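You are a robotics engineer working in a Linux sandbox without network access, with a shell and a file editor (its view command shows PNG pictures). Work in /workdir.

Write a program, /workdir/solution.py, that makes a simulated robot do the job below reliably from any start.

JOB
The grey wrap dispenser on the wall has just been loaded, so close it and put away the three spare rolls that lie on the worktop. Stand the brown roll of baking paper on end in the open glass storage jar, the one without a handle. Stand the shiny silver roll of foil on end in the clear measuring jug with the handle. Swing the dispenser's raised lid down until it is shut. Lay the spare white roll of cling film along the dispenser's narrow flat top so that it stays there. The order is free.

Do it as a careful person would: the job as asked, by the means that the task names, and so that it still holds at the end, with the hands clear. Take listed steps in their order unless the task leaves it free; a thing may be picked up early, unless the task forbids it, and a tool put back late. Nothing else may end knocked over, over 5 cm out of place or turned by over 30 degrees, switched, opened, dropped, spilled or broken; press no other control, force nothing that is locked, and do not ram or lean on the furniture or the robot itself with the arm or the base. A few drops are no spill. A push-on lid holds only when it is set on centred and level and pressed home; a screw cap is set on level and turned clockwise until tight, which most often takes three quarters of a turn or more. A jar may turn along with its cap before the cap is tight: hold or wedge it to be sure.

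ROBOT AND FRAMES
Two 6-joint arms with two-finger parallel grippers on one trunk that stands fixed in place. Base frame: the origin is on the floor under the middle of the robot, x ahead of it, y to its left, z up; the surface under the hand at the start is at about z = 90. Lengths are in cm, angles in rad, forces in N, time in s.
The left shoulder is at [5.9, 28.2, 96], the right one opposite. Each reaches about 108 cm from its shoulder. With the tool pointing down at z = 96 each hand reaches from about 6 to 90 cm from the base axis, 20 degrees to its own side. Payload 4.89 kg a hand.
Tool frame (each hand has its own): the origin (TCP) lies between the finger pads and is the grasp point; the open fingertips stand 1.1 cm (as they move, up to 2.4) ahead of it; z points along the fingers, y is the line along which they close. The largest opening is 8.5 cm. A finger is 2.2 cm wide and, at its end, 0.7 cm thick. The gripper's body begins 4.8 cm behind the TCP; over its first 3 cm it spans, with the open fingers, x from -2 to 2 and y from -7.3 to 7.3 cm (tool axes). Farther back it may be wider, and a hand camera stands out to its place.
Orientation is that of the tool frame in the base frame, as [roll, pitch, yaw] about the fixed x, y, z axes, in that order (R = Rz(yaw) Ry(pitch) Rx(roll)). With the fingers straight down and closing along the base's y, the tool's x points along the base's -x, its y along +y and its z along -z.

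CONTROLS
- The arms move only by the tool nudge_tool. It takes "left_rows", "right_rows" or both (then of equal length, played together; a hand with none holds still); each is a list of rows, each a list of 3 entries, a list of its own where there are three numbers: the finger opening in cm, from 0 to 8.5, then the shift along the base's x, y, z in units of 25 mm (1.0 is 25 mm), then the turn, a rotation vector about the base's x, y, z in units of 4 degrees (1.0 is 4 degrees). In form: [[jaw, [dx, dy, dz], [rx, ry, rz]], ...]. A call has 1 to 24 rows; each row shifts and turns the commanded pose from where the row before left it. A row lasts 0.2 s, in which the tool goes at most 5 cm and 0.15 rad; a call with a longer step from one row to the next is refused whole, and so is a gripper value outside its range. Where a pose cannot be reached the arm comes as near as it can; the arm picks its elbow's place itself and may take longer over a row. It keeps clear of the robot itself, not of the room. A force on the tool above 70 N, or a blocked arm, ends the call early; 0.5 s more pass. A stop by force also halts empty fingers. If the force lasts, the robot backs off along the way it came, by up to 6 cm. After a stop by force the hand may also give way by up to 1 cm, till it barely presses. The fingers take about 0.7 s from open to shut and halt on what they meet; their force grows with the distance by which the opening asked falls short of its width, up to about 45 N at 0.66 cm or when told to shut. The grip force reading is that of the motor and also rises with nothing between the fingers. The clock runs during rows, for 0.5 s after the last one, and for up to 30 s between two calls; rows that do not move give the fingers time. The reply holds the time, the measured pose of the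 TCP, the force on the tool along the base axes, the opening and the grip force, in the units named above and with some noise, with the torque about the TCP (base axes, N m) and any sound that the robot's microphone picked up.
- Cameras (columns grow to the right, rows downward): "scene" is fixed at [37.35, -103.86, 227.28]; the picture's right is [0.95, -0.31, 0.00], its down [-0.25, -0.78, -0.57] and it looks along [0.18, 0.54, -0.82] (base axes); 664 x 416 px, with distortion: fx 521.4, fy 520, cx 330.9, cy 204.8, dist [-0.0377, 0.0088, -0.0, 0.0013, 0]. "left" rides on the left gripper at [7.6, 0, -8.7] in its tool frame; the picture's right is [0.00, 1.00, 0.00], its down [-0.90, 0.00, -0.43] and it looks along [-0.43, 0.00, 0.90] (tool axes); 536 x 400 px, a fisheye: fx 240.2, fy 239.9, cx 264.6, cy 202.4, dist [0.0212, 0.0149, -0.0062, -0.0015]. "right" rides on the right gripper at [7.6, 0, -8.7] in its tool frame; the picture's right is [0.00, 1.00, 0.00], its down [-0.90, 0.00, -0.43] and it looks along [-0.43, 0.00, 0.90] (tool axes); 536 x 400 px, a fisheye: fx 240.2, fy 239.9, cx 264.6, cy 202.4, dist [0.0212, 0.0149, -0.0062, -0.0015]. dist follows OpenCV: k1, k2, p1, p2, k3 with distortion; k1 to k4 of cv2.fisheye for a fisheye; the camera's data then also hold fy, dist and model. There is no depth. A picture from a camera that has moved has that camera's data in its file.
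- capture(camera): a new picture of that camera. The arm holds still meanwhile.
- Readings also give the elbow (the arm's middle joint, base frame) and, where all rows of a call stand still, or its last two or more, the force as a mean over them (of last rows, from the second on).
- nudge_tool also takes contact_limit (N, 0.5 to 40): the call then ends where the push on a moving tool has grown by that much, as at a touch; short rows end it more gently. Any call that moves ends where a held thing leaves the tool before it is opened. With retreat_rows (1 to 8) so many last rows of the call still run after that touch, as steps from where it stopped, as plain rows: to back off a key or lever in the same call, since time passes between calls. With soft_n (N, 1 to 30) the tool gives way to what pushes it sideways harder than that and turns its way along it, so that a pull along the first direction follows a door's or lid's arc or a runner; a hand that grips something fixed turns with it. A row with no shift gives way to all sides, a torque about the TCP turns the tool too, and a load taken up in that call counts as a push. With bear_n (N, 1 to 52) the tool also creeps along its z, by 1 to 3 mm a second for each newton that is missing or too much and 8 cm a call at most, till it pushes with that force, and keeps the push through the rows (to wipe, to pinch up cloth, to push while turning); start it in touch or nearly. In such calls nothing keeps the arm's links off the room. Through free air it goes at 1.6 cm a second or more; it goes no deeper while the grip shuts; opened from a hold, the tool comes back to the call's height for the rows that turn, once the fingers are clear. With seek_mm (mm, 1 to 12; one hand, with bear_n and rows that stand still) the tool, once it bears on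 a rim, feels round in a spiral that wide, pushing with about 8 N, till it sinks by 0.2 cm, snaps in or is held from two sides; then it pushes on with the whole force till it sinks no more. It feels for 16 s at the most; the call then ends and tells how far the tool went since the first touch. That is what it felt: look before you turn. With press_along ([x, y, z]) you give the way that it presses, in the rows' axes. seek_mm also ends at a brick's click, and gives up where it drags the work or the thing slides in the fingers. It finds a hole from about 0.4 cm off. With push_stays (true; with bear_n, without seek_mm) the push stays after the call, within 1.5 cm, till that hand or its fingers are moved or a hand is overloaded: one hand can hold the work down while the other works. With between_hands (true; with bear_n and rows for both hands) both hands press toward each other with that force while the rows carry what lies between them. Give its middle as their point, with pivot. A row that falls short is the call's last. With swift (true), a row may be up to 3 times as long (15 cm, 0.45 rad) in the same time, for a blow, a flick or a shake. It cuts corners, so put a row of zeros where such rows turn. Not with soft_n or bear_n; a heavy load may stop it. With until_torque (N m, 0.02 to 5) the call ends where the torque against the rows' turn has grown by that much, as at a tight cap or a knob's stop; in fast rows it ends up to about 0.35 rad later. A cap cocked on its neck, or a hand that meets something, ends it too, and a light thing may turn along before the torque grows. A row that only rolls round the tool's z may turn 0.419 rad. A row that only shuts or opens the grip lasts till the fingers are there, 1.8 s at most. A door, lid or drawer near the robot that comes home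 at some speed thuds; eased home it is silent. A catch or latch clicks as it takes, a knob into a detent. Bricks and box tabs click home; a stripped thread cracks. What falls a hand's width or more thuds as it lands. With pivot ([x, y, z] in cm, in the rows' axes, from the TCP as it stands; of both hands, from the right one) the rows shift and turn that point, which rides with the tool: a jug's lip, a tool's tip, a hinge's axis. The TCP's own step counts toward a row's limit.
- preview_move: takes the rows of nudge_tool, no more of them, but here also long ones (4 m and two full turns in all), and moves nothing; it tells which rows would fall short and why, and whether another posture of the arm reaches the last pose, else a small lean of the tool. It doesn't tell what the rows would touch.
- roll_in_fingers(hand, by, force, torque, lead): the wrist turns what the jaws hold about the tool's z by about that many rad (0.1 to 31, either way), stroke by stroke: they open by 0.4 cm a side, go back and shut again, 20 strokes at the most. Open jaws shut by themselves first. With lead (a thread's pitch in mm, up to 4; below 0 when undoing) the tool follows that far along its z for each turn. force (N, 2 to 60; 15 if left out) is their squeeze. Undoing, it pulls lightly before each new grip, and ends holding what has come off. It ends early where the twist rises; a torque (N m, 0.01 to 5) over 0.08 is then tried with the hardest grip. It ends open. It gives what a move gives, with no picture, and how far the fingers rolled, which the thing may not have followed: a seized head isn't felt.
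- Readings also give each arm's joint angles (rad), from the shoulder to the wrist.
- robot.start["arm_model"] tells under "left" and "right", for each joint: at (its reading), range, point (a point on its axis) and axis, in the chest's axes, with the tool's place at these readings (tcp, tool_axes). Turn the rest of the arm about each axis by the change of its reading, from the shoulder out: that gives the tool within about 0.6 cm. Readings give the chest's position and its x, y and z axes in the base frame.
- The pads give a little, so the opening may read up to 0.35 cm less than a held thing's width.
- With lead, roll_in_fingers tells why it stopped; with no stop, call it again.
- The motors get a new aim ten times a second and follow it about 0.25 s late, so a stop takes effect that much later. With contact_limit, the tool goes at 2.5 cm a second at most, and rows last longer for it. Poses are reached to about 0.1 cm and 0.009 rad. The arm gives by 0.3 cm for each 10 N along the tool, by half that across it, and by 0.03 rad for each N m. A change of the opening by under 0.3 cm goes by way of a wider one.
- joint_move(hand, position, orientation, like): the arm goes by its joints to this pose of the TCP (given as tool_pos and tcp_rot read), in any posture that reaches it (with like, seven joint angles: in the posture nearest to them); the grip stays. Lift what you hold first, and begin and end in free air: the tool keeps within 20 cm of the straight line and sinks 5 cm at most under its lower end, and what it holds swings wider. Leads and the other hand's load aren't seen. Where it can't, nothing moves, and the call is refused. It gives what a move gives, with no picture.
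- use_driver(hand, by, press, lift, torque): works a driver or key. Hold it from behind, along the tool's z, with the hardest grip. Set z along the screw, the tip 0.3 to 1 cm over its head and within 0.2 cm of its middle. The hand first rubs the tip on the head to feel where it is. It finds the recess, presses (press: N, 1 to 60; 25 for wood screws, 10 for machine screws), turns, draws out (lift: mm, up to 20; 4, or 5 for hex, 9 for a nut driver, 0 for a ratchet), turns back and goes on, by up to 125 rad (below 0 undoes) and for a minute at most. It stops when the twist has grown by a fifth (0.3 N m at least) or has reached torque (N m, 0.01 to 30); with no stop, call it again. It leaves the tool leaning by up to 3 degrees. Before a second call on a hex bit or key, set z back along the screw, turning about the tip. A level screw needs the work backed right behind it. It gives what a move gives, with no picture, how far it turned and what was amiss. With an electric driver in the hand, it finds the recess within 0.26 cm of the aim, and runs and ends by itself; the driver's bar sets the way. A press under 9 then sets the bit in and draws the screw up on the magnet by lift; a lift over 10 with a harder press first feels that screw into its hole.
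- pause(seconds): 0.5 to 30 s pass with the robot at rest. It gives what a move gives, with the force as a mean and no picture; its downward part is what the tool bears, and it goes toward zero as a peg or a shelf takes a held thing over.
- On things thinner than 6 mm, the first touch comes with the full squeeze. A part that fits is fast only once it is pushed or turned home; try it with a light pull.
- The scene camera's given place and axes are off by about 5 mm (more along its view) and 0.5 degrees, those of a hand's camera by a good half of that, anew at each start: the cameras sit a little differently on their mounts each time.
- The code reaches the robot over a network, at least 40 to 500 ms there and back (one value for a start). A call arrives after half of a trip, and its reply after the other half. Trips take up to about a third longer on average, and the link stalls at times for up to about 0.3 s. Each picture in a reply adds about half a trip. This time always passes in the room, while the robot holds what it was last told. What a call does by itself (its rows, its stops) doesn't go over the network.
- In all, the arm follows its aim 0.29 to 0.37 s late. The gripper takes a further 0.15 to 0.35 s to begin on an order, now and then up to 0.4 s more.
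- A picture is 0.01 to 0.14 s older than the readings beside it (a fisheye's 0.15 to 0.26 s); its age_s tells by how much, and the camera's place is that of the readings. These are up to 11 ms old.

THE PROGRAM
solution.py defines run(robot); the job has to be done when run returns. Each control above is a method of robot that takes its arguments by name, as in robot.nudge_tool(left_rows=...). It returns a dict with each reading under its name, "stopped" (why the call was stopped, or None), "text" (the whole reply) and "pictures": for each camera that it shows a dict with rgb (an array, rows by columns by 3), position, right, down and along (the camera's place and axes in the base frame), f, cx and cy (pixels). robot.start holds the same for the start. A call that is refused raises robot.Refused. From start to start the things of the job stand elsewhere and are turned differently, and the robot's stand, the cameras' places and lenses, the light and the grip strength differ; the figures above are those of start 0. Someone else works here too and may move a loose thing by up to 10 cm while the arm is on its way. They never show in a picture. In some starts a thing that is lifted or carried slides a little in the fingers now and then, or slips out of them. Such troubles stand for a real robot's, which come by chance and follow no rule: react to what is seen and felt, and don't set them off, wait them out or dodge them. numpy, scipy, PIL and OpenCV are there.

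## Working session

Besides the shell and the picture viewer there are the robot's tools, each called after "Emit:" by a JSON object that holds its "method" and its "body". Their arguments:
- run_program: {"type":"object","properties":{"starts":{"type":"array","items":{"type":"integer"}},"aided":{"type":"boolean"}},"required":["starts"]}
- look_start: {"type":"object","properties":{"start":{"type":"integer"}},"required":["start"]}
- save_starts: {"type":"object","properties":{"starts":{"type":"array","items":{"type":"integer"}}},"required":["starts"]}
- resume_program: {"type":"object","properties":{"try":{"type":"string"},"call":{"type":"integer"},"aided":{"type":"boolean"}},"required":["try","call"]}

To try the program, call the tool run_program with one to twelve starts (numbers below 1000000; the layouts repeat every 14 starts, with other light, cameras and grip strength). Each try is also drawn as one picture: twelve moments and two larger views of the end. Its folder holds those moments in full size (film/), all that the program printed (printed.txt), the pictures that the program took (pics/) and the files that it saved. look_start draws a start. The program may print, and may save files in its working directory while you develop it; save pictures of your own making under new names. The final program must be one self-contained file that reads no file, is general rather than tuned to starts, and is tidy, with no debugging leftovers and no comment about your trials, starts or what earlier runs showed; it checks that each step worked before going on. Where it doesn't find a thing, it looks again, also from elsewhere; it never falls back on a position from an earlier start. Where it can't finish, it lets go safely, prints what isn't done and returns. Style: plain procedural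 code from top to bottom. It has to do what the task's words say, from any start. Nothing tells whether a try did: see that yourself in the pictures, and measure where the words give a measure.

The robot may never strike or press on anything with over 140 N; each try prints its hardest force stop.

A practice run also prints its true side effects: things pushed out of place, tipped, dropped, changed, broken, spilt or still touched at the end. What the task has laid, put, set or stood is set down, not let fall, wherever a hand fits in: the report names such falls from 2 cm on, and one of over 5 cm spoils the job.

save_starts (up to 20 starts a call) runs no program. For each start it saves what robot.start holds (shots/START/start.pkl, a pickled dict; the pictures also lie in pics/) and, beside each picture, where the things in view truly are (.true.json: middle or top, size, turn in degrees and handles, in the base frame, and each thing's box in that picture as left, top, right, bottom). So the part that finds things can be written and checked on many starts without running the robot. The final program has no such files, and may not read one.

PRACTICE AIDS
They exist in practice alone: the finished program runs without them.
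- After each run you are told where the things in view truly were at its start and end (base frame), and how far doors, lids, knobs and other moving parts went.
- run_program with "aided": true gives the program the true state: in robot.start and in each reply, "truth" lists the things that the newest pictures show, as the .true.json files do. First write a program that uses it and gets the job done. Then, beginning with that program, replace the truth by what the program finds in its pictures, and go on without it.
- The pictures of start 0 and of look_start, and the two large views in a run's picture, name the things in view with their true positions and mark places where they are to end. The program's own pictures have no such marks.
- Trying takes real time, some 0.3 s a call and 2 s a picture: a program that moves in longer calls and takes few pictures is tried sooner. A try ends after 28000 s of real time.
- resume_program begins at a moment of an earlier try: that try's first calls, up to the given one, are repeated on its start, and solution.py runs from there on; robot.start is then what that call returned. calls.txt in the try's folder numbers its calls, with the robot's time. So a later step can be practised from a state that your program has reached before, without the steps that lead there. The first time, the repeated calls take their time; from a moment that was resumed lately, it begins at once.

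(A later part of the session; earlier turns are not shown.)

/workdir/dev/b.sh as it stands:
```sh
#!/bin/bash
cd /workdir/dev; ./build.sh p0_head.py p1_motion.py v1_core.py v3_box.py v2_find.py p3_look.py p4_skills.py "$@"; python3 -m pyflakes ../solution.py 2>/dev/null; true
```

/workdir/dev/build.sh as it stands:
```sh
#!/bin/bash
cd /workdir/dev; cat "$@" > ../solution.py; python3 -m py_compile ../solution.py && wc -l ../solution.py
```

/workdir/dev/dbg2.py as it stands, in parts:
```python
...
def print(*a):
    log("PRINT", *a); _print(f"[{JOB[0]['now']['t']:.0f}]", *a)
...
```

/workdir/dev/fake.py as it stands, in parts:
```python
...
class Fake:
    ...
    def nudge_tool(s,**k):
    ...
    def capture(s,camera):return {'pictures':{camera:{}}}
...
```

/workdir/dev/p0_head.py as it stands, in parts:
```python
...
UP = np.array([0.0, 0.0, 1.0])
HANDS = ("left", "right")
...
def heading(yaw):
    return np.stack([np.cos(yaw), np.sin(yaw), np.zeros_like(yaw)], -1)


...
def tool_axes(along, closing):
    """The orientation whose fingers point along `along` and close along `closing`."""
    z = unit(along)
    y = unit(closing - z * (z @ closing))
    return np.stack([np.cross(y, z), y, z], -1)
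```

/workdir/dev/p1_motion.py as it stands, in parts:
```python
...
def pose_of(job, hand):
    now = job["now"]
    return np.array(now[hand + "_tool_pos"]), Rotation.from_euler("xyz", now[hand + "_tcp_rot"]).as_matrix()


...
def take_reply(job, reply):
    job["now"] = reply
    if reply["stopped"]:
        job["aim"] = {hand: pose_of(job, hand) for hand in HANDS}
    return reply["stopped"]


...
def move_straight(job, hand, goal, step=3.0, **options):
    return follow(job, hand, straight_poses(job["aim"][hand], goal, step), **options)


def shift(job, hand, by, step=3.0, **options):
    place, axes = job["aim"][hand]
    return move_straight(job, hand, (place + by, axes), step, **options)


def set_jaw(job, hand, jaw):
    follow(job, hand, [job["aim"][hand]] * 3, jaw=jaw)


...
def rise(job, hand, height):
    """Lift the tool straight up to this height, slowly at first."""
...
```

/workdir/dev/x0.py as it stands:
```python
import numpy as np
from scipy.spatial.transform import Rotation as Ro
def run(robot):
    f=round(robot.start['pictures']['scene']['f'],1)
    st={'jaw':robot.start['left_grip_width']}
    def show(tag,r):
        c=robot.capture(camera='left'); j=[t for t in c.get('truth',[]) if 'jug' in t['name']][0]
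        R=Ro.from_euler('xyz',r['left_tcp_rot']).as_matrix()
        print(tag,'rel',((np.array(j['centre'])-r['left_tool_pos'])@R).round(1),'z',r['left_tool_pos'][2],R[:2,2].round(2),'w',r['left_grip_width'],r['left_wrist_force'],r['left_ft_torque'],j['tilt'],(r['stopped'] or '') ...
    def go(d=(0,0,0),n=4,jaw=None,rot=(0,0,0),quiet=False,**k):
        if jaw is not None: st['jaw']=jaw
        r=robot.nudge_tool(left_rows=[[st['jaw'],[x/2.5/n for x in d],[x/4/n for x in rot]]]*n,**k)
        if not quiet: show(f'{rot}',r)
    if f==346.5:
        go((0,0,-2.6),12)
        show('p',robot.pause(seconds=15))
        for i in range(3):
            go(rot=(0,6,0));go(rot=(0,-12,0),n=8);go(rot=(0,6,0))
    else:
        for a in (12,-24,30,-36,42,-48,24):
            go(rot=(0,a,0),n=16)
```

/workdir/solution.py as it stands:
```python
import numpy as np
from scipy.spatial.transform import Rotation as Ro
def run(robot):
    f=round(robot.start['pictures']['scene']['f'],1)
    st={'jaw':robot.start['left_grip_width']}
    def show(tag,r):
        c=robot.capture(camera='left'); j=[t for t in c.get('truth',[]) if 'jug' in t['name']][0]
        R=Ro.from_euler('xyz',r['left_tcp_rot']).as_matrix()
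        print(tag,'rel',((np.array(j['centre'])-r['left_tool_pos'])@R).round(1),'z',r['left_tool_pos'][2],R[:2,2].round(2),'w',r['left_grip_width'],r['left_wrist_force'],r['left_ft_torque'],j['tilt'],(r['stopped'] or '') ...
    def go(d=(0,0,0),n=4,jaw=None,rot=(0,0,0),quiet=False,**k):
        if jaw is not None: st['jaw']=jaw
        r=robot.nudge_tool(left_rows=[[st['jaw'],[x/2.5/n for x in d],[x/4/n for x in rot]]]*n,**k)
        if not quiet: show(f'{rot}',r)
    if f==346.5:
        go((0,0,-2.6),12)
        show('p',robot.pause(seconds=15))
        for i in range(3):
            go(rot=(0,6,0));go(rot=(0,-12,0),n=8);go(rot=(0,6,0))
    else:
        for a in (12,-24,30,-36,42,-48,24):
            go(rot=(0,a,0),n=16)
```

Emit:
{"method": "run_program", "body": {"starts": [3,17], "aided": true}}

```text
start 3: the program ran to its end; ended at 42 s after 22 calls; force stops 0; side effects: jug is still touched; picture: runs/024_start3/film.png
truly, at the start (base frame, cm): new baking paper roll middle [46.0, 58.0, 91.7], turned -176.0 degrees; glass storage jar middle [34.6, 74.0, 98.2], turned 137.0 degrees; new kitchen foil roll middle [50.0, 37.0, 91.7], turned -178.0 degrees; measuring jug middle [35.2, 19.1, 97.5], turned 0.0 degrees; dispenser lid middle [88.2, 50.7, 130.3], turned to 101.7 degrees (shut 0.0, open 102.0); new cling film roll middle [66.0, 48.0, 91.7], turned 0.0 degrees; dispenser top top [96.9, 50.7, 132.0], turned -90.0 degrees; cherry tomato middle [64.4, 20.9, 92.2], turned -10.0 degrees; top right kitchen unit drawer middle [57.1, 40.4, 77.7], slid to 0.0 (shut 0.0, open 57.5); cereal bowl middle [66.0, 20.0, 93.4], turned -90.0 degrees; kitchen scale middle [66.0, -33.0, 90.9], turned -93.0 degrees; cherry tomato middle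 [66.0, 18.1, 92.2], turned -90.0 degrees; cherry tomato middle [67.6, 20.9, 92.2], turned -50.0 degrees; dial middle [64.0, -52.0, 94.8], turned to 0.0 degrees (shut 0.0, open 355.0); kitchen timer middle [64.0, -52.0, 91.7], turned -105.0 degrees; mug middle [73.5, -17.0, 94.7], turned 10.0 degrees
truly, at the end (base frame, cm): new baking paper roll middle [46.0, 58.0, 91.7], turned -176.0 degrees; glass storage jar middle [34.6, 74.0, 98.2], turned 137.0 degrees; new kitchen foil roll middle [50.0, 37.0, 91.7], turned -178.0 degrees; measuring jug middle [35.5, 18.7, 97.4], turned 0.0 degrees; dispenser lid middle [88.2, 50.7, 130.3], turned to 101.7 degrees (shut 0.0, open 102.0); new cling film roll middle [66.0, 48.0, 91.7], turned 0.0 degrees; dispenser top top [96.9, 50.7, 132.0], turned -90.0 degrees; kitchen scale tare button middle [57.1, -38.1, 91.9], slid to -0.0 (shut 0.0, open 0.2); cherry tomato middle [64.4, 20.9, 92.2], turned -10.0 degrees; top right kitchen unit drawer middle [57.1, 40.4, 77.7], slid to 0.0 (shut 0.0, open 57.5); cereal bowl middle [66.0, 20.0, 93.4], turned -90.0 degrees; cherry tomato middle [66.0, 18.1, 92.2], turned -90.0 degrees; kitchen scale middle [66.0, -33.0, 90.9], turned -93.0 degrees; cherry tomato middle [67.6, 20.9, 92.2], turned -50.0 degrees; dial middle [64.0, -52.0, 94.8], turned to 0.0 degrees (shut 0.0, open 355.0); kitchen timer middle [64.0, -52.0, 91.7], turned -105.0 degrees
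truly, parts that move: dispenser lid turns from 0 (shut) to 102 (open) degrees: 101.7 at the start, 101.7 to 101.7 on the way, 101.7 at the end; top right kitchen unit drawer slides from 0 (shut) to 575 (open) mm: 0 at the start, 0 to 0 on the way, 0 at the end; dial turns from 0 (shut) to 355 (open) degrees: 0 at the start, 0 to 0 on the way, 0 at the end; kitchen scale tare button slides from 0 (shut) to 2 (open) mm: -0 at the start, -0 to -0 on the way, -0 at the end
(0, 0, 0) rel [-1.3 -9.3  0.3] z 96.91 [ 0.06 -0.07] w 4.57 [-4.4, 8.4, 47.8] [-1.79, 0.42, -0.3] 0 
p rel [-1.3 -9.3  0.3] z 96.89 [ 0.06 -0.07] w 4.72 [-1.9, 6.1, 47.3] [-1.83, 0.19, -0.08] 1 
(0, 6, 0) rel [-1.2 -9.4  0.3] z 96.89 [ 0.02 -0.08] w 4.77 [2.5, 8.4, 46.5] [-2.38, -1.73, 0.4] 3 
(0, -12, 0) rel [-1.2 -9.4  0.3] z 96.86 [ 0.11 -0.09] w 4.82 [-6.3, 9.2, 47.5] [-2.43, 2.08, -0.65] 4 
(0, 6, 0) rel [-1.3 -9.5  0.2] z 96.84 [ 0.06 -0.07] w 4.82 [-1.7, 1.1, 46.7] [-2.22, 0.16, -0.12] 2 
(0, 6, 0) rel [-1.3 -9.4  0.3] z 96.86 [ 0.01 -0.09] w 4.82 [4.9, 1.1, 44.5] [-2.58, -1.61, 0.4] 4 
(0, -12, 0) rel [-1.3 -9.4  0.2] z 96.88 [ 0.11 -0.09] w 4.82 [-3.6, 8.3, 46.0] [-2.43, 1.96, -0.57] 4 
(0, 6, 0) rel [-1.3 -9.4  0.3] z 96.83 [ 0.06 -0.08] w 4.82 [-0.1, -0.6, 44.2] [-2.22, 0.28, 0.07] 2 
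(0, 6, 0) rel [-1.2 -9.5  0.3] z 96.85 [ 0.01 -0.09] w 4.82 [3.2, 1.2, 44.5] [-2.58, -1.49, 0.38] 4 
(0, -12, 0) rel [-1.3 -9.4  0.3] z 96.87 [ 0.11 -0.09] w 4.82 [-4.7, 7.8, 47.1] [-2.55, 1.94, -0.52] 4 
(0, 6, 0) rel [-1.3 -9.5  0.2] z 96.83 [ 0.06 -0.08] w 4.83 [2.9, 0.3, 44.4] [-2.11, 0.23, 0.1] 2

start 17: the program ran to its end; ended at 28 s after 14 calls; force stops 0; side effects: jug is still touched; picture: runs/024_start17/film.png
truly, at the start (base frame, cm): new baking paper roll middle [46.0, 58.0, 91.7], turned -176.0 degrees; glass storage jar middle [34.6, 74.0, 98.2], turned 137.0 degrees; new kitchen foil roll middle [50.0, 37.0, 91.7], turned -178.0 degrees; measuring jug middle [35.2, 19.1, 97.5], turned 0.0 degrees; dispenser lid middle [88.2, 50.7, 130.3], turned to 101.7 degrees (shut 0.0, open 102.0); new cling film roll middle [66.0, 48.0, 91.7], turned 0.0 degrees; dispenser top top [96.9, 50.7, 132.0], turned -90.0 degrees; cherry tomato middle [64.4, 20.9, 92.2], turned -10.0 degrees; top right kitchen unit drawer middle [57.1, 40.4, 77.7], slid to 0.0 (shut 0.0, open 57.5); cereal bowl middle [66.0, 20.0, 93.4], turned -90.0 degrees; kitchen scale middle [66.0, -33.0, 90.9], turned -93.0 degrees; cherry tomato middle [66.0, 18.1, 92.2], turned -90.0 degrees; cherry tomato middle [67.6, 20.9, 92.2], turned -50.0 degrees; dial middle [64.0, -52.0, 94.8], turned to 0.0 degrees (shut 0.0, open 355.0); kitchen timer middle [64.0, -52.0, 91.7], turned -105.0 degrees; mug middle [73.5, -17.0, 94.7], turned 10.0 degrees
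truly, at the end (base frame, cm): new baking paper roll middle [46.0, 58.0, 91.7], turned -176.0 degrees; glass storage jar middle [34.6, 74.0, 98.2], turned 137.0 degrees; new kitchen foil roll middle [50.0, 37.0, 91.7], turned -178.0 degrees; measuring jug middle [35.1, 19.1, 97.4], turned 0.0 degrees; dispenser lid middle [88.2, 50.7, 130.3], turned to 101.7 degrees (shut 0.0, open 102.0); new cling film roll middle [66.0, 48.0, 91.7], turned 0.0 degrees; dispenser top top [96.9, 50.7, 132.0], turned -90.0 degrees; cherry tomato middle [64.4, 20.9, 92.2], turned -10.0 degrees; top right kitchen unit drawer middle [57.1, 40.4, 77.7], slid to 0.0 (shut 0.0, open 57.5); cereal bowl middle [66.0, 20.0, 93.4], turned -90.0 degrees; kitchen scale middle [66.0, -33.0, 90.9], turned -93.0 degrees; cherry tomato middle [66.0, 18.1, 92.2], turned -90.0 degrees; cherry tomato middle [67.6, 20.9, 92.2], turned -50.0 degrees; dial middle [64.0, -52.0, 94.8], turned to 0.0 degrees (shut 0.0, open 355.0); kitchen timer middle [64.0, -52.0, 91.7], turned -105.0 degrees; mug middle [73.5, -17.0, 94.7], turned 10.0 degrees
truly, parts that move: dispenser lid turns from 0 (shut) to 102 (open) degrees: 101.7 at the start, 101.7 to 101.7 on the way, 101.7 at the end; top right kitchen unit drawer slides from 0 (shut) to 575 (open) mm: 0 at the start, 0 to 0 on the way, 0 at the end; dial turns from 0 (shut) to 355 (open) degrees: 0 at the start, 0 to 0 on the way, 0 at the end; kitchen scale tare button slides from 0 (shut) to 2 (open) mm: -0 at the start, -0 to -0 on the way, -0 at the end
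(0, 12, 0) rel [-1.3 -9.2  0.3] z 98.01 [-0.14 -0.03] w 4.57 [2.3, 0.0, 7.9] [-0.7, -0.48, 0.22] 12 
(0, -24, 0) rel [-1.2 -9.3  0.3] z 97.98 [ 0.24 -0.03] w 4.57 [-3.2, 0.6, 9.4] [-0.8, 0.63, -0.31] 11 
(0, 30, 0) rel [-1.3 -9.3  0.4] z 98.19 [-0.24 -0.04] w 4.57 [3.4, 0.1, 12.5] [-1.03, -0.63, 0.35] 18 
(0, -36, 0) rel [-1.3 -9.3  0.4] z 98.15 [ 0.33 -0.05] w 4.57 [-4.5, 1.4, 14.6] [-1.14, 0.78, -0.49] 17 
(0, 42, 0) rel [-1.2 -9.2  0.3] z 98.23 [-0.34 -0.06] w 4.65 [3.6, 0.6, 17.5] [-1.42, -0.58, 0.38] 23 
(0, -48, 0) rel [-1.3 -9.4  0.3] z 98.28 [ 0.43 -0.06] w 4.65 [-5.8, 2.0, 15.9] [-1.4, 0.75, -0.48] 22 
(0, 24, 0) rel [-1.3 -9.3  0.4] z 97.63 [ 0.05 -0.01] w 4.68 [-0.8, -1.3, 0.9] [-0.1, 0.0, -0.04] 3
```

```bash
cd /workdir/dev; python3 - <<'E'
s=open('x0.py').read()
s=s[:s.index("    if f==346.5:")].replace("f=round(robot.start['pictures']['scene']['f'],1)","").replace("st={'jaw':robot.start['left_grip_width']}","st={'jaw':4.57}").replace("[:110]","[:250]")
s+='''    show('s',robot.start)
    robot.pause(seconds=30)
    show('p',robot.pause(seconds=30))
    for i in range(3):
        go(rot=(0,6,0));go(rot=(0,-12,0),n=8);go(rot=(0,6,0))
'''
open('../solution.py','w').write(s)
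E
```

```text
(no output)
```

Emit:
{"method": "resume_program", "body": {"try": "022_start3", "call": 5, "aided": true}}

```text
start 3: the program ran to its end; ended at 106 s after 22 calls; force stops 4, the hardest at 70 N; side effects: jug was pushed out of place; jug is still touched; picture: runs/025_start3/film.png
truly, at the start (base frame, cm): new baking paper roll middle [46.0, 58.0, 91.7], turned -176.0 degrees; glass storage jar middle [34.6, 74.0, 98.2], turned 137.0 degrees; new kitchen foil roll middle [50.0, 37.0, 91.7], turned -178.0 degrees; measuring jug middle [35.2, 19.1, 97.5], turned 0.0 degrees; dispenser lid middle [88.2, 50.7, 130.3], turned to 101.7 degrees (shut 0.0, open 102.0); new cling film roll middle [66.0, 48.0, 91.7], turned 0.0 degrees; dispenser top top [96.9, 50.7, 132.0], turned -90.0 degrees; cherry tomato middle [64.4, 20.9, 92.2], turned -10.0 degrees; top right kitchen unit drawer middle [57.1, 40.4, 77.7], slid to 0.0 (shut 0.0, open 57.5); cereal bowl middle [66.0, 20.0, 93.4], turned -90.0 degrees; kitchen scale middle [66.0, -33.0, 90.9], turned -93.0 degrees; cherry tomato middle [66.0, 18.1, 92.2], turned -90.0 degrees; cherry tomato middle [67.6, 20.9, 92.2], turned -50.0 degrees; dial middle [64.0, -52.0, 94.8], turned to 0.0 degrees (shut 0.0, open 355.0); kitchen timer middle [64.0, -52.0, 91.7], turned -105.0 degrees; mug middle [73.5, -17.0, 94.7], turned 10.0 degrees
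truly, at the end (base frame, cm): new baking paper roll middle [46.0, 58.0, 91.7], turned -176.0 degrees; glass storage jar middle [34.6, 74.0, 98.2], turned 137.0 degrees; new kitchen foil roll middle [50.0, 37.0, 91.7], turned -178.0 degrees; measuring jug middle [36.3, 16.7, 98.5], turned 0.0 degrees; dispenser lid middle [88.2, 50.7, 130.3], turned to 101.7 degrees (shut 0.0, open 102.0); new cling film roll middle [66.0, 48.0, 91.7], turned 0.0 degrees; dispenser top top [96.9, 50.7, 132.0], turned -90.0 degrees; kitchen scale tare button middle [57.1, -38.1, 91.9], slid to -0.0 (shut 0.0, open 0.2); cereal bowl middle [66.0, 20.0, 93.4], turned -90.0 degrees; cherry tomato middle [66.0, 18.1, 92.2], turned -90.0 degrees; top right kitchen unit drawer middle [57.1, 40.4, 77.7], slid to 0.0 (shut 0.0, open 57.5); kitchen scale middle [66.0, -33.0, 90.9], turned -93.0 degrees; dial middle [64.0, -52.0, 94.8], turned to 0.0 degrees (shut 0.0, open 355.0); kitchen timer middle [64.0, -52.0, 91.7], turned -105.0 degrees; mug middle [73.5, -17.0, 94.7], turned 10.0 degrees; side plate middle [67.0, -2.0, 91.0], turned -70.0 degrees
truly, parts that move: dispenser lid turns from 0 (shut) to 102 (open) degrees: 101.7 at the start, 101.7 to 101.7 on the way, 101.7 at the end; top right kitchen unit drawer slides from 0 (shut) to 575 (open) mm: 0 at the start, 0 to 0 on the way, 0 at the end; dial turns from 0 (shut) to 355 (open) degrees: 0 at the start, 0 to 0 on the way, 0 at the end; kitchen scale tare button slides from 0 (shut) to 2 (open) mm: -0 at the start, -0 to -0 on the way, -0 at the end
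s rel [-1.3 -9.5  0.2] z 96.88 [ 0.05 -0.06] w 4.9 [0.9, -0.1, -0.4] [0.06, -0.02, -0.02] 2 
p rel [-1.3 -9.6  0.1] z 96.95 [ 0.06 -0.06] w 4.96 [0.3, -0.2, -1.5] [0.11, 0.05, 0.01] 3 stopped (left hand): the force on the tool passed its limit at 70 N (the readings are from after the stop); the commanded pose is now the measured one
(0, 6, 0) rel [-1.3 -9.4  0.3] z 97.11 [-0.03 -0.07] w 4.78 [1.6, 0.7, 4.3] [-0.25, -0.27, 0.12] 5 
(0, -12, 0) rel [-2.  -9.5  0.1] z 97.34 [ 0.14 -0.09] w 4.77 [-3.3, 0.8, 9.5] [-0.72, 0.55, -0.3] 12 
(0, 6, 0) rel [ -1.7 -10.1   0.9] z 98.03 [ 0.07 -0.11] w 4.77 [2.7, -0.8, 20.9] [-0.69, 1.24, -0.5] 15 
(0, 6, 0) rel [ -2.3 -10.3   2. ] z 98.76 [-0.04 -0.17] w 4.65 [-1.2, 1.1, 8.9] [-0.6, 0.15, -0.17] 18 stopped in row 4 (left hand): the force on the tool passed its limit at 70 N (the readings are from after the stop); the commanded pose is now the measured one
(0, -12, 0) rel [ -1.8 -10.7   3.1] z 99.26 [ 0.04 -0.21] w 6.27 [-1.2, 0.0, -1.4] [0.17, -0.05, -0.03] 22 stopped in row 3 (left hand): the force on the tool passed its limit at 70 N (the readings are from after the stop); the commanded pose is now the measured one
(0, 6, 0) rel [ -1.7 -10.7   3.5] z 99.52 [-0.04 -0.23] w 4.64 [-0.7, 0.0, 8.7] [-0.7, 0.25, -0.3] 23 
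(0, 6, 0) rel [ -1.7 -10.7   3.4] z 99.57 [-0.15 -0.22] w 4.64 [0.8, -1.0, 6.8] [-0.59, 0.13, -0.14] 24 
(0, -12, 0) rel [ -1.8 -10.7   3.5] z 99.52 [ 0.04 -0.22] w 4.64 [-1.9, -1.9, 6.0] [-0.44, 0.23, -0.16] 23 
(0, 6, 0) rel [ -1.7 -10.7   3.4] z 99.54 [-0.05 -0.22] w 4.64 [1.2, -0.2, 6.9] [-0.58, 0.01, 0.04] 23
```

```bash
cd /workdir/dev; cat > x0.py <<'E'
import numpy as np
from scipy.spatial.transform import Rotation as Ro
def run(robot):
    f=round(robot.start['pictures']['scene']['f'],1)
    st={'jaw':robot.start['left_grip_width']}
    def show(r):
        c=robot.capture(camera='left'); j=[t for t in c.get('truth',[]) if 'jug' in t['name']][0]
        R=Ro.from_euler('xyz',r['left_tcp_rot']).as_matrix()
        print(int(r['t']),*((np.array(j['centre'])-r['left_tool_pos'])@R).round(1),'w',r['left_grip_width'],'F',round(r['left_wrist_force'][2]),round(r['left_ft_torque'][0],1),j['tilt'],'STOP' if r['stopped'] else '',end=' | ')
        return r
    def go(d=(0,0,0),n=4,jaw=None,rot=(0,0,0),**k):
        if jaw is not None: st['jaw']=jaw
        return robot.nudge_tool(left_rows=[[st['jaw'],[x/2.5/n for x in d],[x/4/n for x in rot]]]*n,**k)
    if f==346.5:
        go(jaw=8.5)
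        for i in range(8): show(robot.pause(seconds=30))
    if f==351.9:
        go(jaw=0)
        for i in range(8): show(robot.pause(seconds=30))
    if f==451.7:
        go((0,0,-2.6),12,jaw=8.5)
        for i in range(8): show(robot.pause(seconds=30))
    if f==346.7:
        go(rot=(22,0,0),n=12,jaw=0)
        for i in range(8): show(robot.pause(seconds=30))
E
cp x0.py ../solution.py
```

```text
(no output)
```

Emit:
{"method": "run_program", "body": {"starts": [3,17,31,45], "aided": true}}

```text
start 3: the program ran to its end; ended at 251 s after 17 calls; force stops 0; side effects: jug was pushed out of place; jug is still touched; picture: runs/026_start3/film.png
truly, at the start (base frame, cm): new baking paper roll middle [46.0, 58.0, 91.7], turned -176.0 degrees; glass storage jar middle [34.6, 74.0, 98.2], turned 137.0 degrees; new kitchen foil roll middle [50.0, 37.0, 91.7], turned -178.0 degrees; measuring jug middle [35.2, 19.1, 97.5], turned 0.0 degrees; dispenser lid middle [88.2, 50.7, 130.3], turned to 101.7 degrees (shut 0.0, open 102.0); new cling film roll middle [66.0, 48.0, 91.7], turned 0.0 degrees; dispenser top top [96.9, 50.7, 132.0], turned -90.0 degrees; cherry tomato middle [64.4, 20.9, 92.2], turned -10.0 degrees; top right kitchen unit drawer middle [57.1, 40.4, 77.7], slid to 0.0 (shut 0.0, open 57.5); cereal bowl middle [66.0, 20.0, 93.4], turned -90.0 degrees; kitchen scale middle [66.0, -33.0, 90.9], turned -93.0 degrees; cherry tomato middle [66.0, 18.1, 92.2], turned -90.0 degrees; cherry tomato middle [67.6, 20.9, 92.2], turned -50.0 degrees; dial middle [64.0, -52.0, 94.8], turned to 0.0 degrees (shut 0.0, open 355.0); kitchen timer middle [64.0, -52.0, 91.7], turned -105.0 degrees; mug middle [73.5, -17.0, 94.7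], turned 10.0 degrees
truly, at the end (base frame, cm): new baking paper roll middle [46.0, 58.0, 91.7], turned -176.0 degrees; glass storage jar middle [34.6, 74.0, 98.2], turned 137.0 degrees; new kitchen foil roll middle [50.0, 37.0, 91.7], turned -178.0 degrees; measuring jug middle [35.0, 16.8, 99.7], turned -1.0 degrees; dispenser lid middle [88.2, 50.7, 130.3], turned to 101.7 degrees (shut 0.0, open 102.0); new cling film roll middle [66.0, 48.0, 91.7], turned 0.0 degrees; dispenser top top [96.9, 50.7, 132.0], turned -90.0 degrees; cherry tomato middle [64.4, 20.9, 92.2], turned -10.0 degrees; top right kitchen unit drawer middle [57.1, 40.4, 77.7], slid to 0.0 (shut 0.0, open 57.5); cereal bowl middle [66.0, 20.0, 93.4], turned -90.0 degrees; kitchen scale middle [66.0, -33.0, 90.9], turned -93.0 degrees; cherry tomato middle [66.0, 18.1, 92.2], turned -90.0 degrees; cherry tomato middle [67.6, 20.9, 92.2], turned -50.0 degrees; dial middle [64.0, -52.0, 94.8], turned to 0.0 degrees (shut 0.0, open 355.0); kitchen timer middle [64.0, -52.0, 91.7], turned -105.0 degrees; mug middle [73.5, -17.0, 94.7], turned 10.0 degrees
truly, parts that move: dispenser lid turns from 0 (shut) to 102 (open) degrees: 101.7 at the start, 101.7 to 101.7 on the way, 101.7 at the end; top right kitchen unit drawer slides from 0 (shut) to 575 (open) mm: 0 at the start, 0 to 0 on the way, 0 at the end; dial turns from 0 (shut) to 355 (open) degrees: 0 at the start, 0 to 0 on the way, 0 at the end
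32 -1.3 -9.7 -0.0 w 5.2 F -2 0.1 1  | 63 -1.2 -10.1 -0.4 w 5.86 F -1 0.2 3  | 94 -1.1 -10.5 -0.7 w 6.44 F -2 0.2 6  | 125 -1.1 -10.8 -1.1 w 6.87 F -1 0.1 8  | 157 -1.1 -11.1 -1.3 w 7.28 F -2 0.2 10  | 188 -1.1 -11.3 -1.6 w 7.66 F -2 0.2 12  | 219 -1.2 -11.5 -1.9 w 7.98 F -2 0.2 14  | 250 -1.3 -11.6 -2.0 w 8.14 F -1 0.2 14  |

start 17: the program ran to its end; ended at 252 s after 17 calls; force stops 0; side effects: jug is still touched; picture: runs/026_start17/film.png
truly, at the start (base frame, cm): new baking paper roll middle [46.0, 58.0, 91.7], turned -176.0 degrees; glass storage jar middle [34.6, 74.0, 98.2], turned 137.0 degrees; new kitchen foil roll middle [50.0, 37.0, 91.7], turned -178.0 degrees; measuring jug middle [35.2, 19.1, 97.5], turned 0.0 degrees; dispenser lid middle [88.2, 50.7, 130.3], turned to 101.7 degrees (shut 0.0, open 102.0); new cling film roll middle [66.0, 48.0, 91.7], turned 0.0 degrees; dispenser top top [96.9, 50.7, 132.0], turned -90.0 degrees; cherry tomato middle [64.4, 20.9, 92.2], turned -10.0 degrees; top right kitchen unit drawer middle [57.1, 40.4, 77.7], slid to 0.0 (shut 0.0, open 57.5); cereal bowl middle [66.0, 20.0, 93.4], turned -90.0 degrees; kitchen scale middle [66.0, -33.0, 90.9], turned -93.0 degrees; cherry tomato middle [66.0, 18.1, 92.2], turned -90.0 degrees; cherry tomato middle [67.6, 20.9, 92.2], turned -50.0 degrees; dial middle [64.0, -52.0, 94.8], turned to 0.0 degrees (shut 0.0, open 355.0); kitchen timer middle [64.0, -52.0, 91.7], turned -105.0 degrees; mug middle [73.5, -17.0, 94.7], turned 10.0 degrees
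truly, at the end (base frame, cm): new baking paper roll middle [46.0, 58.0, 91.7], turned -176.0 degrees; glass storage jar middle [34.6, 74.0, 98.2], turned 137.0 degrees; new kitchen foil roll middle [50.0, 37.0, 91.7], turned -178.0 degrees; measuring jug middle [35.3, 19.7, 97.6], turned 0.0 degrees; dispenser lid middle [88.2, 50.7, 130.3], turned to 101.7 degrees (shut 0.0, open 102.0); new cling film roll middle [66.0, 48.0, 91.7], turned 0.0 degrees; dispenser top top [96.9, 50.7, 132.0], turned -90.0 degrees; cherry tomato middle [64.4, 20.9, 92.2], turned -10.0 degrees; top right kitchen unit drawer middle [57.1, 40.4, 77.7], slid to 0.0 (shut 0.0, open 57.5); cereal bowl middle [66.0, 20.0, 93.4], turned -90.0 degrees; kitchen scale middle [66.0, -33.0, 90.9], turned -93.0 degrees; cherry tomato middle [66.0, 18.1, 92.2], turned -90.0 degrees; cherry tomato middle [67.6, 20.9, 92.2], turned -50.0 degrees; dial middle [64.0, -52.0, 94.8], turned to 0.0 degrees (shut 0.0, open 355.0); kitchen timer middle [64.0, -52.0, 91.7], turned -105.0 degrees; mug middle [73.5, -17.0, 94.7], turned 10.0 degrees
truly, parts that move: dispenser lid turns from 0 (shut) to 102 (open) degrees: 101.7 at the start, 101.7 to 101.7 on the way, 101.7 at the end; top right kitchen unit drawer slides from 0 (shut) to 575 (open) mm: 0 at the start, 0 to 0 on the way, 0 at the end; dial turns from 0 (shut) to 355 (open) degrees: 0 at the start, 0 to 0 on the way, 0 at the end
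37 -1.3 -9.0 0.6 w 4.11 F 5 -0.7 4  | 67 -1.3 -8.9 0.7 w 4.04 F 5 -0.8 4  | 98 -1.3 -8.8 0.7 w 3.97 F 5 -0.9 4  | 129 -1.3 -8.8 0.8 w 3.92 F 6 -0.9 4  | 159 -1.3 -8.7 0.8 w 3.83 F 7 -1.0 4  | 190 -1.3 -8.7 0.8 w 3.8 F 7 -1.1 4  | 221 -1.4 -8.7 0.8 w 3.71 F 8 -1.1 4  | 252 -1.3 -8.6 0.8 w 3.64 F 9 -1.2 4  |

start 31: the program ran to its end; ended at 196 s after 17 calls; force stops 3, the hardest at 70 N; side effects: jug was pushed out of place; jug is still touched; picture: runs/026_start31/film.png
truly, at the start (base frame, cm): new baking paper roll middle [46.0, 58.0, 91.7], turned -176.0 degrees; glass storage jar middle [34.6, 74.0, 98.2], turned 137.0 degrees; new kitchen foil roll middle [50.0, 37.0, 91.7], turned -178.0 degrees; measuring jug middle [35.2, 19.1, 97.5], turned 0.0 degrees; dispenser lid middle [88.2, 50.7, 130.3], turned to 101.7 degrees (shut 0.0, open 102.0); new cling film roll middle [66.0, 48.0, 91.7], turned 0.0 degrees; dispenser top top [96.9, 50.7, 132.0], turned -90.0 degrees; cherry tomato middle [64.4, 20.9, 92.2], turned -10.0 degrees; top right kitchen unit drawer middle [57.1, 40.4, 77.7], slid to 0.0 (shut 0.0, open 57.5); cereal bowl middle [66.0, 20.0, 93.4], turned -90.0 degrees; kitchen scale middle [66.0, -33.0, 90.9], turned -93.0 degrees; cherry tomato middle [66.0, 18.1, 92.2], turned -90.0 degrees; cherry tomato middle [67.6, 20.9, 92.2], turned -50.0 degrees; dial middle [64.0, -52.0, 94.8], turned to 0.0 degrees (shut 0.0, open 355.0); kitchen timer middle [64.0, -52.0, 91.7], turned -105.0 degrees; mug middle [73.5, -17.0, 94.7], turned 10.0 degrees
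truly, at the end (base frame, cm): new baking paper roll middle [46.0, 58.0, 91.7], turned -176.0 degrees; glass storage jar middle [34.6, 74.0, 98.2], turned 137.0 degrees; new kitchen foil roll middle [50.0, 37.0, 91.7], turned -178.0 degrees; measuring jug middle [36.7, 16.4, 98.8], turned 4.0 degrees; dispenser lid middle [88.2, 50.7, 130.3], turned to 101.7 degrees (shut 0.0, open 102.0); new cling film roll middle [66.0, 48.0, 91.7], turned 0.0 degrees; dispenser top top [96.9, 50.7, 132.0], turned -90.0 degrees; cherry tomato middle [64.4, 20.9, 92.2], turned -10.0 degrees; cereal bowl middle [66.0, 20.0, 93.4], turned -90.0 degrees; top right kitchen unit drawer middle [57.1, 40.4, 77.7], slid to 0.0 (shut 0.0, open 57.5); cherry tomato middle [66.0, 18.1, 92.2], turned -90.0 degrees; kitchen scale middle [66.0, -33.0, 90.9], turned -93.0 degrees; cherry tomato middle [67.6, 20.9, 92.2], turned -50.0 degrees; dial middle [64.0, -52.0, 94.8], turned to 0.0 degrees (shut 0.0, open 355.0); kitchen timer middle [64.0, -52.0, 91.7], turned -105.0 degrees; mug middle [73.5, -17.0, 94.7], turned 10.0 degrees
truly, parts that move: dispenser lid turns from 0 (shut) to 102 (open) degrees: 101.7 at the start, 101.7 to 101.7 on the way, 101.7 at the end; top right kitchen unit drawer slides from 0 (shut) to 575 (open) mm: 0 at the start, 0 to 0 on the way, 0 at the end; dial turns from 0 (shut) to 355 (open) degrees: 0 at the start, 0 to 0 on the way, 0 at the end; kitchen scale tare button slides from 0 (shut) to 2 (open) mm: -0 at the start, -0 to -0 on the way, -0 at the end
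11 -1.2 -9.4 0.3 w 4.8 F 1 -0.0 1 STOP | 22 -1.3 -9.5 0.2 w 4.85 F 2 0.0 1 STOP | 53 -1.3 -9.5 0.2 w 4.91 F 0 0.1 2  | 84 -1.4 -9.5 0.2 w 4.91 F 0 0.1 2  | 101 -2.0 -10.8 1.8 w 6.47 F 0 0.1 21 STOP | 133 -1.9 -11.3 2.8 w 5.21 F 13 -1.4 27  | 164 -1.9 -11.4 2.6 w 5.21 F 13 -1.5 27  | 195 -1.9 -11.5 2.5 w 5.17 F 11 -1.1 28  |

start 45: the program ran to its end; ended at 194 s after 17 calls; force stops 3, the hardest at 70 N; side effects: jug is still touched; picture: runs/026_start45/film.png
truly, at the start (base frame, cm): new baking paper roll middle [46.0, 58.0, 91.7], turned -176.0 degrees; glass storage jar middle [34.6, 74.0, 98.2], turned 137.0 degrees; new kitchen foil roll middle [50.0, 37.0, 91.7], turned -178.0 degrees; measuring jug middle [35.2, 19.1, 97.5], turned 0.0 degrees; dispenser lid middle [88.2, 50.7, 130.3], turned to 101.7 degrees (shut 0.0, open 102.0); new cling film roll middle [66.0, 48.0, 91.7], turned 0.0 degrees; dispenser top top [96.9, 50.7, 132.0], turned -90.0 degrees; cherry tomato middle [64.4, 20.9, 92.2], turned -10.0 degrees; top right kitchen unit drawer middle [57.1, 40.4, 77.7], slid to 0.0 (shut 0.0, open 57.5); cereal bowl middle [66.0, 20.0, 93.4], turned -90.0 degrees; kitchen scale middle [66.0, -33.0, 90.9], turned -93.0 degrees; cherry tomato middle [66.0, 18.1, 92.2], turned -90.0 degrees; cherry tomato middle [67.6, 20.9, 92.2], turned -50.0 degrees; dial middle [64.0, -52.0, 94.8], turned to 0.0 degrees (shut 0.0, open 355.0); kitchen timer middle [64.0, -52.0, 91.7], turned -105.0 degrees; mug middle [73.5, -17.0, 94.7], turned 10.0 degrees
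truly, at the end (base frame, cm): new baking paper roll middle [46.0, 58.0, 91.7], turned -176.0 degrees; glass storage jar middle [34.6, 74.0, 98.2], turned 137.0 degrees; new kitchen foil roll middle [50.0, 37.0, 91.7], turned -178.0 degrees; measuring jug middle [36.5, 17.0, 98.1], turned 0.0 degrees; dispenser lid middle [88.2, 50.7, 130.3], turned to 101.7 degrees (shut 0.0, open 102.0); new cling film roll middle [66.0, 48.0, 91.7], turned 0.0 degrees; dispenser top top [96.9, 50.7, 132.0], turned -90.0 degrees; cherry tomato middle [64.4, 20.9, 92.2], turned -10.0 degrees; cereal bowl middle [66.0, 20.0, 93.4], turned -90.0 degrees; kitchen scale middle [66.0, -33.0, 90.9], turned -93.0 degrees; cherry tomato middle [66.0, 18.1, 92.2], turned -90.0 degrees; cherry tomato middle [67.6, 20.9, 92.2], turned -50.0 degrees; top right kitchen unit drawer middle [57.1, 40.4, 77.7], slid to 0.0 (shut 0.0, open 57.5); dial middle [64.0, -52.0, 94.8], turned to 0.0 degrees (shut 0.0, open 355.0); kitchen timer middle [64.0, -52.0, 91.7], turned -105.0 degrees; mug middle [73.5, -17.0, 94.7], turned 10.0 degrees
truly, parts that move: dispenser lid turns from 0 (shut) to 102 (open) degrees: 101.7 at the start, 101.7 to 101.7 on the way, 101.7 at the end; top right kitchen unit drawer slides from 0 (shut) to 575 (open) mm: 0 at the start, 0 to 0 on the way, 0 at the end; dial turns from 0 (shut) to 355 (open) degrees: 0 at the start, 0 to 0 on the way, 0 at the end
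18 -1.3 -9.3 0.4 w 4.54 F -1 0.1 14 STOP | 48 -1.4 -9.3 0.3 w 4.73 F -1 0.0 15  | 79 -1.4 -9.3 0.3 w 4.74 F -1 0.0 14  | 110 -1.4 -9.4 0.3 w 4.74 F -1 0.1 14  | 116 -1.4 -9.6 0.0 w 4.84 F -2 0.1 12 STOP | 132 -1.9 -10.9 3.0 w 4.78 F 12 -1.2 10 STOP | 162 -1.8 -10.9 3.1 w 4.78 F 8 -0.7 10  | 193 -1.8 -11.0 3.0 w 4.78 F 8 -0.6 10  |
```

```bash
cd /workdir/dev; cat > x1.py <<'E'

def run(robot):
    job = {"robot": robot, "now": robot.start, "vessels": {}, "rolls": {}, "held": {},
           "edge": {"inward": np.array([1.0, 0.0, 0.0]), "distance": 20.0}}
    job["aim"] = {hand: pose_of(job, hand) for hand in HANDS}
    job["jaw"] = {hand: min(8.5, robot.start[hand + "_grip_width"]) for hand in HANDS}
    f=round(robot.start['pictures']['scene']['f'],1)
    def show():
        r=job["now"]
        c=robot.capture(camera='left'); j=[t for t in c.get('truth',[]) if 'jug' in t['name']][0]
        p,R=pose_of(job,"left")
        print(int(r['t']),*((np.array(j['centre'])-p)@R).round(1),'jz',j['centre'][2],'w',r['left_grip_width'],'F',round(r['left_wrist_force'][2]),round(r['left_ft_torque'][0],1),j['tilt'],'STOP' if r['stopped'] else '',end=' | ')
    rise(job,"right",118)
    out=heading(np.radians(-90.0))
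    lean=np.radians(8)
    axes=tool_axes(-UP*np.cos(lean)-out*np.sin(lean),-out)
    place=np.array([33.8,19.1,99.0])+5.3*out
    move_straight(job,"right",(place-13*axes[:,2],axes),jaw=3)
    print(move_straight(job,"right",(place,axes),step=0.5,contact_limit=5), pose_of(job,"right")[0])
    set_jaw(job,"right",0);show()
    set_jaw(job,"left",{346.5:8.5,351.9:0,451.7:4.6}[f])
    for i in range(14):
        pull=-job["now"]["left_wrist_force"][2]
        if pull<30: shift(job,"left",min(3,(38-pull)/9)*UP,step=0.2,contact_limit=38-pull)
        take_reply(job,robot.pause(seconds=30))
        show()
        if job["aim"]["left"][0][2]>112: break
E
./build.sh p0_head.py p1_motion.py x1.py
```

```text
389 ../solution.py
```

Emit:
{"method": "run_program", "body": {"starts": [3,17,31], "aided": true}}

```text
start 3: the program crashed; ended at 18 s after 8 calls; force stops 0; side effects: jug is still touched; picture: runs/027_start3/film.png
truly, at the start (base frame, cm): new baking paper roll middle [46.0, 58.0, 91.7], turned -176.0 degrees; glass storage jar middle [34.6, 74.0, 98.2], turned 137.0 degrees; new kitchen foil roll middle [50.0, 37.0, 91.7], turned -178.0 degrees; measuring jug middle [35.2, 19.1, 97.5], turned 0.0 degrees; dispenser lid middle [88.2, 50.7, 130.3], turned to 101.7 degrees (shut 0.0, open 102.0); new cling film roll middle [66.0, 48.0, 91.7], turned 0.0 degrees; dispenser top top [96.9, 50.7, 132.0], turned -90.0 degrees; cherry tomato middle [64.4, 20.9, 92.2], turned -10.0 degrees; top right kitchen unit drawer middle [57.1, 40.4, 77.7], slid to 0.0 (shut 0.0, open 57.5); cereal bowl middle [66.0, 20.0, 93.4], turned -90.0 degrees; kitchen scale middle [66.0, -33.0, 90.9], turned -93.0 degrees; cherry tomato middle [66.0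, 18.1, 92.2], turned -90.0 degrees; cherry tomato middle [67.6, 20.9, 92.2], turned -50.0 degrees; dial middle [64.0, -52.0, 94.8], turned to 0.0 degrees (shut 0.0, open 355.0); kitchen timer middle [64.0, -52.0, 91.7], turned -105.0 degrees; mug middle [73.5, -17.0, 94.7], turned 10.0 degrees
truly, at the end (base frame, cm): new baking paper roll middle [46.0, 58.0, 91.7], turned -176.0 degrees; glass storage jar middle [34.6, 74.0, 98.2], turned 137.0 degrees; new kitchen foil roll middle [50.0, 37.0, 91.7], turned -178.0 degrees; measuring jug middle [35.1, 19.1, 97.4], turned 0.0 degrees; dispenser lid middle [88.2, 50.7, 130.3], turned to 101.7 degrees (shut 0.0, open 102.0); new cling film roll middle [66.0, 48.0, 91.7], turned 0.0 degrees; dispenser top top [96.9, 50.7, 132.0], turned -90.0 degrees; cherry tomato middle [64.4, 20.9, 92.2], turned -10.0 degrees; top right kitchen unit drawer middle [57.1, 40.4, 77.7], slid to 0.0 (shut 0.0, open 57.5); cherry tomato middle [66.0, 18.1, 92.2], turned -90.0 degrees; cereal bowl middle [66.0, 20.0, 93.4], turned -90.0 degrees; cherry tomato middle [67.6, 20.9, 92.2], turned -50.0 degrees; tomato middle [68.0, -1.0, 93.1], turned -90.0 degrees; side plate middle [67.0, -2.0, 91.0], turned -70.0 degrees; second right kitchen unit drawer middle [57.1, 40.4, 63.3], slid to 0.0 (shut 0.0, open 57.5)
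truly, parts that move: dispenser lid turns from 0 (shut) to 102 (open) degrees: 101.7 at the start, 101.7 to 101.7 on the way, 101.7 at the end; top right kitchen unit drawer slides from 0 (shut) to 575 (open) mm: 0 at the start, 0 to 0 on the way, 0 at the end; dial turns from 0 (shut) to 355 (open) degrees: 0 at the start, 0 to 0 on the way, 0 at the end; second right kitchen unit drawer slides from 0 (shut) to 575 (open) mm: 0 at the start, 0 to 0 on the way, 0 at the end
stopped in row 2 (right hand): the force on the tool changed by as much as was asked; the commanded pose now lies on the row's line, as far along as the tool got [33.84 13.75 99.69]
16 -1.3 -9.5 0.2 jz 97.4 w 4.91 F 1 0.2 2  | Traceback (most recent call last):
  File "solution.py", line 234, in play_rows
    reply = job["robot"].nudge_tool(**{hand + "_rows": rows}, **options)
    return self._answer()
           ~~~~~~~~~~~~^^
Refused: 40.2 is not a number from 0.5 to 40

During handling of the above exception, another exception occurred:

Traceback (most recent call last):
  File "solution.py", line 386, in run
    if pull<30: shift(job,"left",min(3,(38-pull)/9)*UP,step=0.2,contact_limit=38-pull)
                ~~~~~^^^^^^^^^^^^^^^^^^^^^^^^^^^^^^^^^^^^^^^^^^^^^^^^^^^^^^^^^^^^^^^^^
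  File "solution.py", line 279, in shift
    return move_straight(job, hand, (place + by, axes), step, **options)
  File "solution.py", line 274, in move_straight
    return follow(job, hand, straight_poses(job["aim"][hand], goal, step), **options)
  File "solution.py", line 253, in follow
    stopped = play_rows(job, hand, batch, options)
  File "solution.py", line 236, in play_rows
    raise Trouble(f"a move was refused: {refusal}")
<run_path>.Trouble: a move was refused: 40.2 is not a number from 0.5 to 40

start 17: the program crashed; ended at 22 s after 8 calls; force stops 0; side effects: jug is still touched; picture: runs/027_start17/film.png
truly, at the start (base frame, cm): new baking paper roll middle [46.0, 58.0, 91.7], turned -176.0 degrees; glass storage jar middle [34.6, 74.0, 98.2], turned 137.0 degrees; new kitchen foil roll middle [50.0, 37.0, 91.7], turned -178.0 degrees; measuring jug middle [35.2, 19.1, 97.5], turned 0.0 degrees; dispenser lid middle [88.2, 50.7, 130.3], turned to 101.7 degrees (shut 0.0, open 102.0); new cling film roll middle [66.0, 48.0, 91.7], turned 0.0 degrees; dispenser top top [96.9, 50.7, 132.0], turned -90.0 degrees; cherry tomato middle [64.4, 20.9, 92.2], turned -10.0 degrees; top right kitchen unit drawer middle [57.1, 40.4, 77.7], slid to 0.0 (shut 0.0, open 57.5); cereal bowl middle [66.0, 20.0, 93.4], turned -90.0 degrees; kitchen scale middle [66.0, -33.0, 90.9], turned -93.0 degrees; cherry tomato middle [66.0, 18.1, 92.2], turned -90.0 degrees; cherry tomato middle [67.6, 20.9, 92.2], turned -50.0 degrees; dial middle [64.0, -52.0, 94.8], turned to 0.0 degrees (shut 0.0, open 355.0); kitchen timer middle [64.0, -52.0, 91.7], turned -105.0 degrees; mug middle [73.5, -17.0, 94.7], turned 10.0 degrees
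truly, at the end (base frame, cm): new baking paper roll middle [46.0, 58.0, 91.7], turned -176.0 degrees; glass storage jar middle [34.6, 74.0, 98.2], turned 137.0 degrees; new kitchen foil roll middle [50.0, 37.0, 91.7], turned -178.0 degrees; measuring jug middle [35.1, 19.2, 97.5], turned 0.0 degrees; dispenser lid middle [88.2, 50.7, 130.3], turned to 101.7 degrees (shut 0.0, open 102.0); new cling film roll middle [66.0, 48.0, 91.7], turned 0.0 degrees; dispenser top top [96.9, 50.7, 132.0], turned -90.0 degrees; cherry tomato middle [64.4, 20.9, 92.2], turned -10.0 degrees; top right kitchen unit drawer middle [57.1, 40.4, 77.7], slid to 0.0 (shut 0.0, open 57.5); cherry tomato middle [66.0, 18.1, 92.2], turned -90.0 degrees; cereal bowl middle [66.0, 20.0, 93.4], turned -90.0 degrees; cherry tomato middle [67.6, 20.9, 92.2], turned -50.0 degrees; tomato middle [68.0, -1.0, 93.1], turned -90.0 degrees; side plate middle [67.0, -2.0, 91.0], turned -70.0 degrees; second right kitchen unit drawer middle [57.1, 40.4, 63.3], slid to 0.0 (shut 0.0, open 57.5)
truly, parts that move: dispenser lid turns from 0 (shut) to 102 (open) degrees: 101.7 at the start, 101.7 to 101.7 on the way, 101.7 at the end; top right kitchen unit drawer slides from 0 (shut) to 575 (open) mm: 0 at the start, 0 to 0 on the way, 0 at the end; dial turns from 0 (shut) to 355 (open) degrees: 0 at the start, 0 to 0 on the way, 0 at the end; second right kitchen unit drawer slides from 0 (shut) to 575 (open) mm: 0 at the start, 0 to 0 on the way, 0 at the end
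stopped in row 2 (right hand): the force on the tool changed by as much as was asked; the commanded pose now lies on the row's line, as far along as the tool got [33.77 13.8  99.72]
15 -1.2 -9.5 0.1 jz 97.4 w 4.95 F 2 0.2 2  | Traceback (most recent call last):
  File "solution.py", line 234, in play_rows
    reply = job["robot"].nudge_tool(**{hand + "_rows": rows}, **options)
    return self._answer()
           ~~~~~~~~~~~~^^
Refused: 42.4 is not a number from 0.5 to 40

During handling of the above exception, another exception occurred:

Traceback (most recent call last):
  File "solution.py", line 386, in run
    if pull<30: shift(job,"left",min(3,(38-pull)/9)*UP,step=0.2,contact_limit=38-pull)
                ~~~~~^^^^^^^^^^^^^^^^^^^^^^^^^^^^^^^^^^^^^^^^^^^^^^^^^^^^^^^^^^^^^^^^^
  File "solution.py", line 279, in shift
    return move_straight(job, hand, (place + by, axes), step, **options)
  File "solution.py", line 274, in move_straight
    return follow(job, hand, straight_poses(job["aim"][hand], goal, step), **options)
  File "solution.py", line 253, in follow
    stopped = play_rows(job, hand, batch, options)
  File "solution.py", line 236, in play_rows
    raise Trouble(f"a move was refused: {refusal}")
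<run_path>.Trouble: a move was refused: 42.4 is not a number from 0.5 to 40

start 31: the program ran to its end; ended at 230 s after 28 calls; force stops 2, the hardest at 70 N; side effects: jug was pushed out of place; jug is still touched; picture: runs/027_start31/film.png
truly, at the start (base frame, cm): new baking paper roll middle [46.0, 58.0, 91.7], turned -176.0 degrees; glass storage jar middle [34.6, 74.0, 98.2], turned 137.0 degrees; new kitchen foil roll middle [50.0, 37.0, 91.7], turned -178.0 degrees; measuring jug middle [35.2, 19.1, 97.5], turned 0.0 degrees; dispenser lid middle [88.2, 50.7, 130.3], turned to 101.7 degrees (shut 0.0, open 102.0); new cling film roll middle [66.0, 48.0, 91.7], turned 0.0 degrees; dispenser top top [96.9, 50.7, 132.0], turned -90.0 degrees; cherry tomato middle [64.4, 20.9, 92.2], turned -10.0 degrees; top right kitchen unit drawer middle [57.1, 40.4, 77.7], slid to 0.0 (shut 0.0, open 57.5); cereal bowl middle [66.0, 20.0, 93.4], turned -90.0 degrees; kitchen scale middle [66.0, -33.0, 90.9], turned -93.0 degrees; cherry tomato middle [66.0, 18.1, 92.2], turned -90.0 degrees; cherry tomato middle [67.6, 20.9, 92.2], turned -50.0 degrees; dial middle [64.0, -52.0, 94.8], turned to 0.0 degrees (shut 0.0, open 355.0); kitchen timer middle [64.0, -52.0, 91.7], turned -105.0 degrees; mug middle [73.5, -17.0, 94.7], turned 10.0 degrees
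truly, at the end (base frame, cm): new baking paper roll middle [46.0, 58.0, 91.7], turned -176.0 degrees; glass storage jar middle [34.6, 74.0, 98.2], turned 137.0 degrees; new kitchen foil roll middle [50.0, 37.0, 91.7], turned -178.0 degrees; measuring jug middle [35.0, 20.8, 105.1], turned -3.0 degrees; dispenser lid middle [88.2, 50.7, 130.3], turned to 101.7 degrees (shut 0.0, open 102.0); new cling film roll middle [66.0, 48.0, 91.7], turned 0.0 degrees; dispenser top top [96.9, 50.7, 132.0], turned -90.0 degrees; cherry tomato middle [64.4, 20.9, 92.2], turned -10.0 degrees; cereal bowl middle [66.0, 20.0, 93.4], turned -90.0 degrees; cherry tomato middle [66.0, 18.1, 92.2], turned -90.0 degrees; cherry tomato middle [67.6, 20.9, 92.2], turned -50.0 degrees; side plate middle [67.0, -2.0, 91.0], turned -70.0 degrees; top right kitchen unit drawer middle [57.1, 40.4, 77.7], slid to 0.0 (shut 0.0, open 57.5)
truly, parts that move: dispenser lid turns from 0 (shut) to 102 (open) degrees: 101.7 at the start, 101.7 to 101.7 on the way, 101.7 at the end; top right kitchen unit drawer slides from 0 (shut) to 575 (open) mm: 0 at the start, 0 to 0 on the way, 0 at the end; dial turns from 0 (shut) to 355 (open) degrees: 0 at the start, 0 to 0 on the way, 0 at the end; second right kitchen unit drawer slides from 0 (shut) to 575 (open) mm: 0 at the start, 0 to 0 on the way, 0 at the end
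stopped in row 2 (right hand): the force on the tool changed by as much as was asked; the commanded pose now lies on the row's line, as far along as the tool got [33.79 13.69 99.69]
16 -1.2 -9.4 0.2 jz 97.4 w 4.88 F 1 0.1 2  | 53 -1.4 -9.3 0.4 jz 98.9 w 4.61 F -21 2.2 7  | 73 -1.3 -9.2 0.3 jz 99.9 w 4.66 F -3 -0.4 9 STOP | 88 -1.5 -9.4 1.1 jz 101.3 w 4.51 F -10 0.2 11 STOP | 124 -1.7 -9.9 4.4 jz 100.4 w 4.68 F -1 0.2 10  | 159 -1.8 -9.8 4.5 jz 102.5 w 4.8 F -20 1.6 13  | 193 -1.7 -9.8 4.4 jz 103.4 w 4.66 F -5 0.5 14  | 229 -1.7 -9.7 4.5 jz 105.1 w 4.81 F -26 2.0 18  |
```

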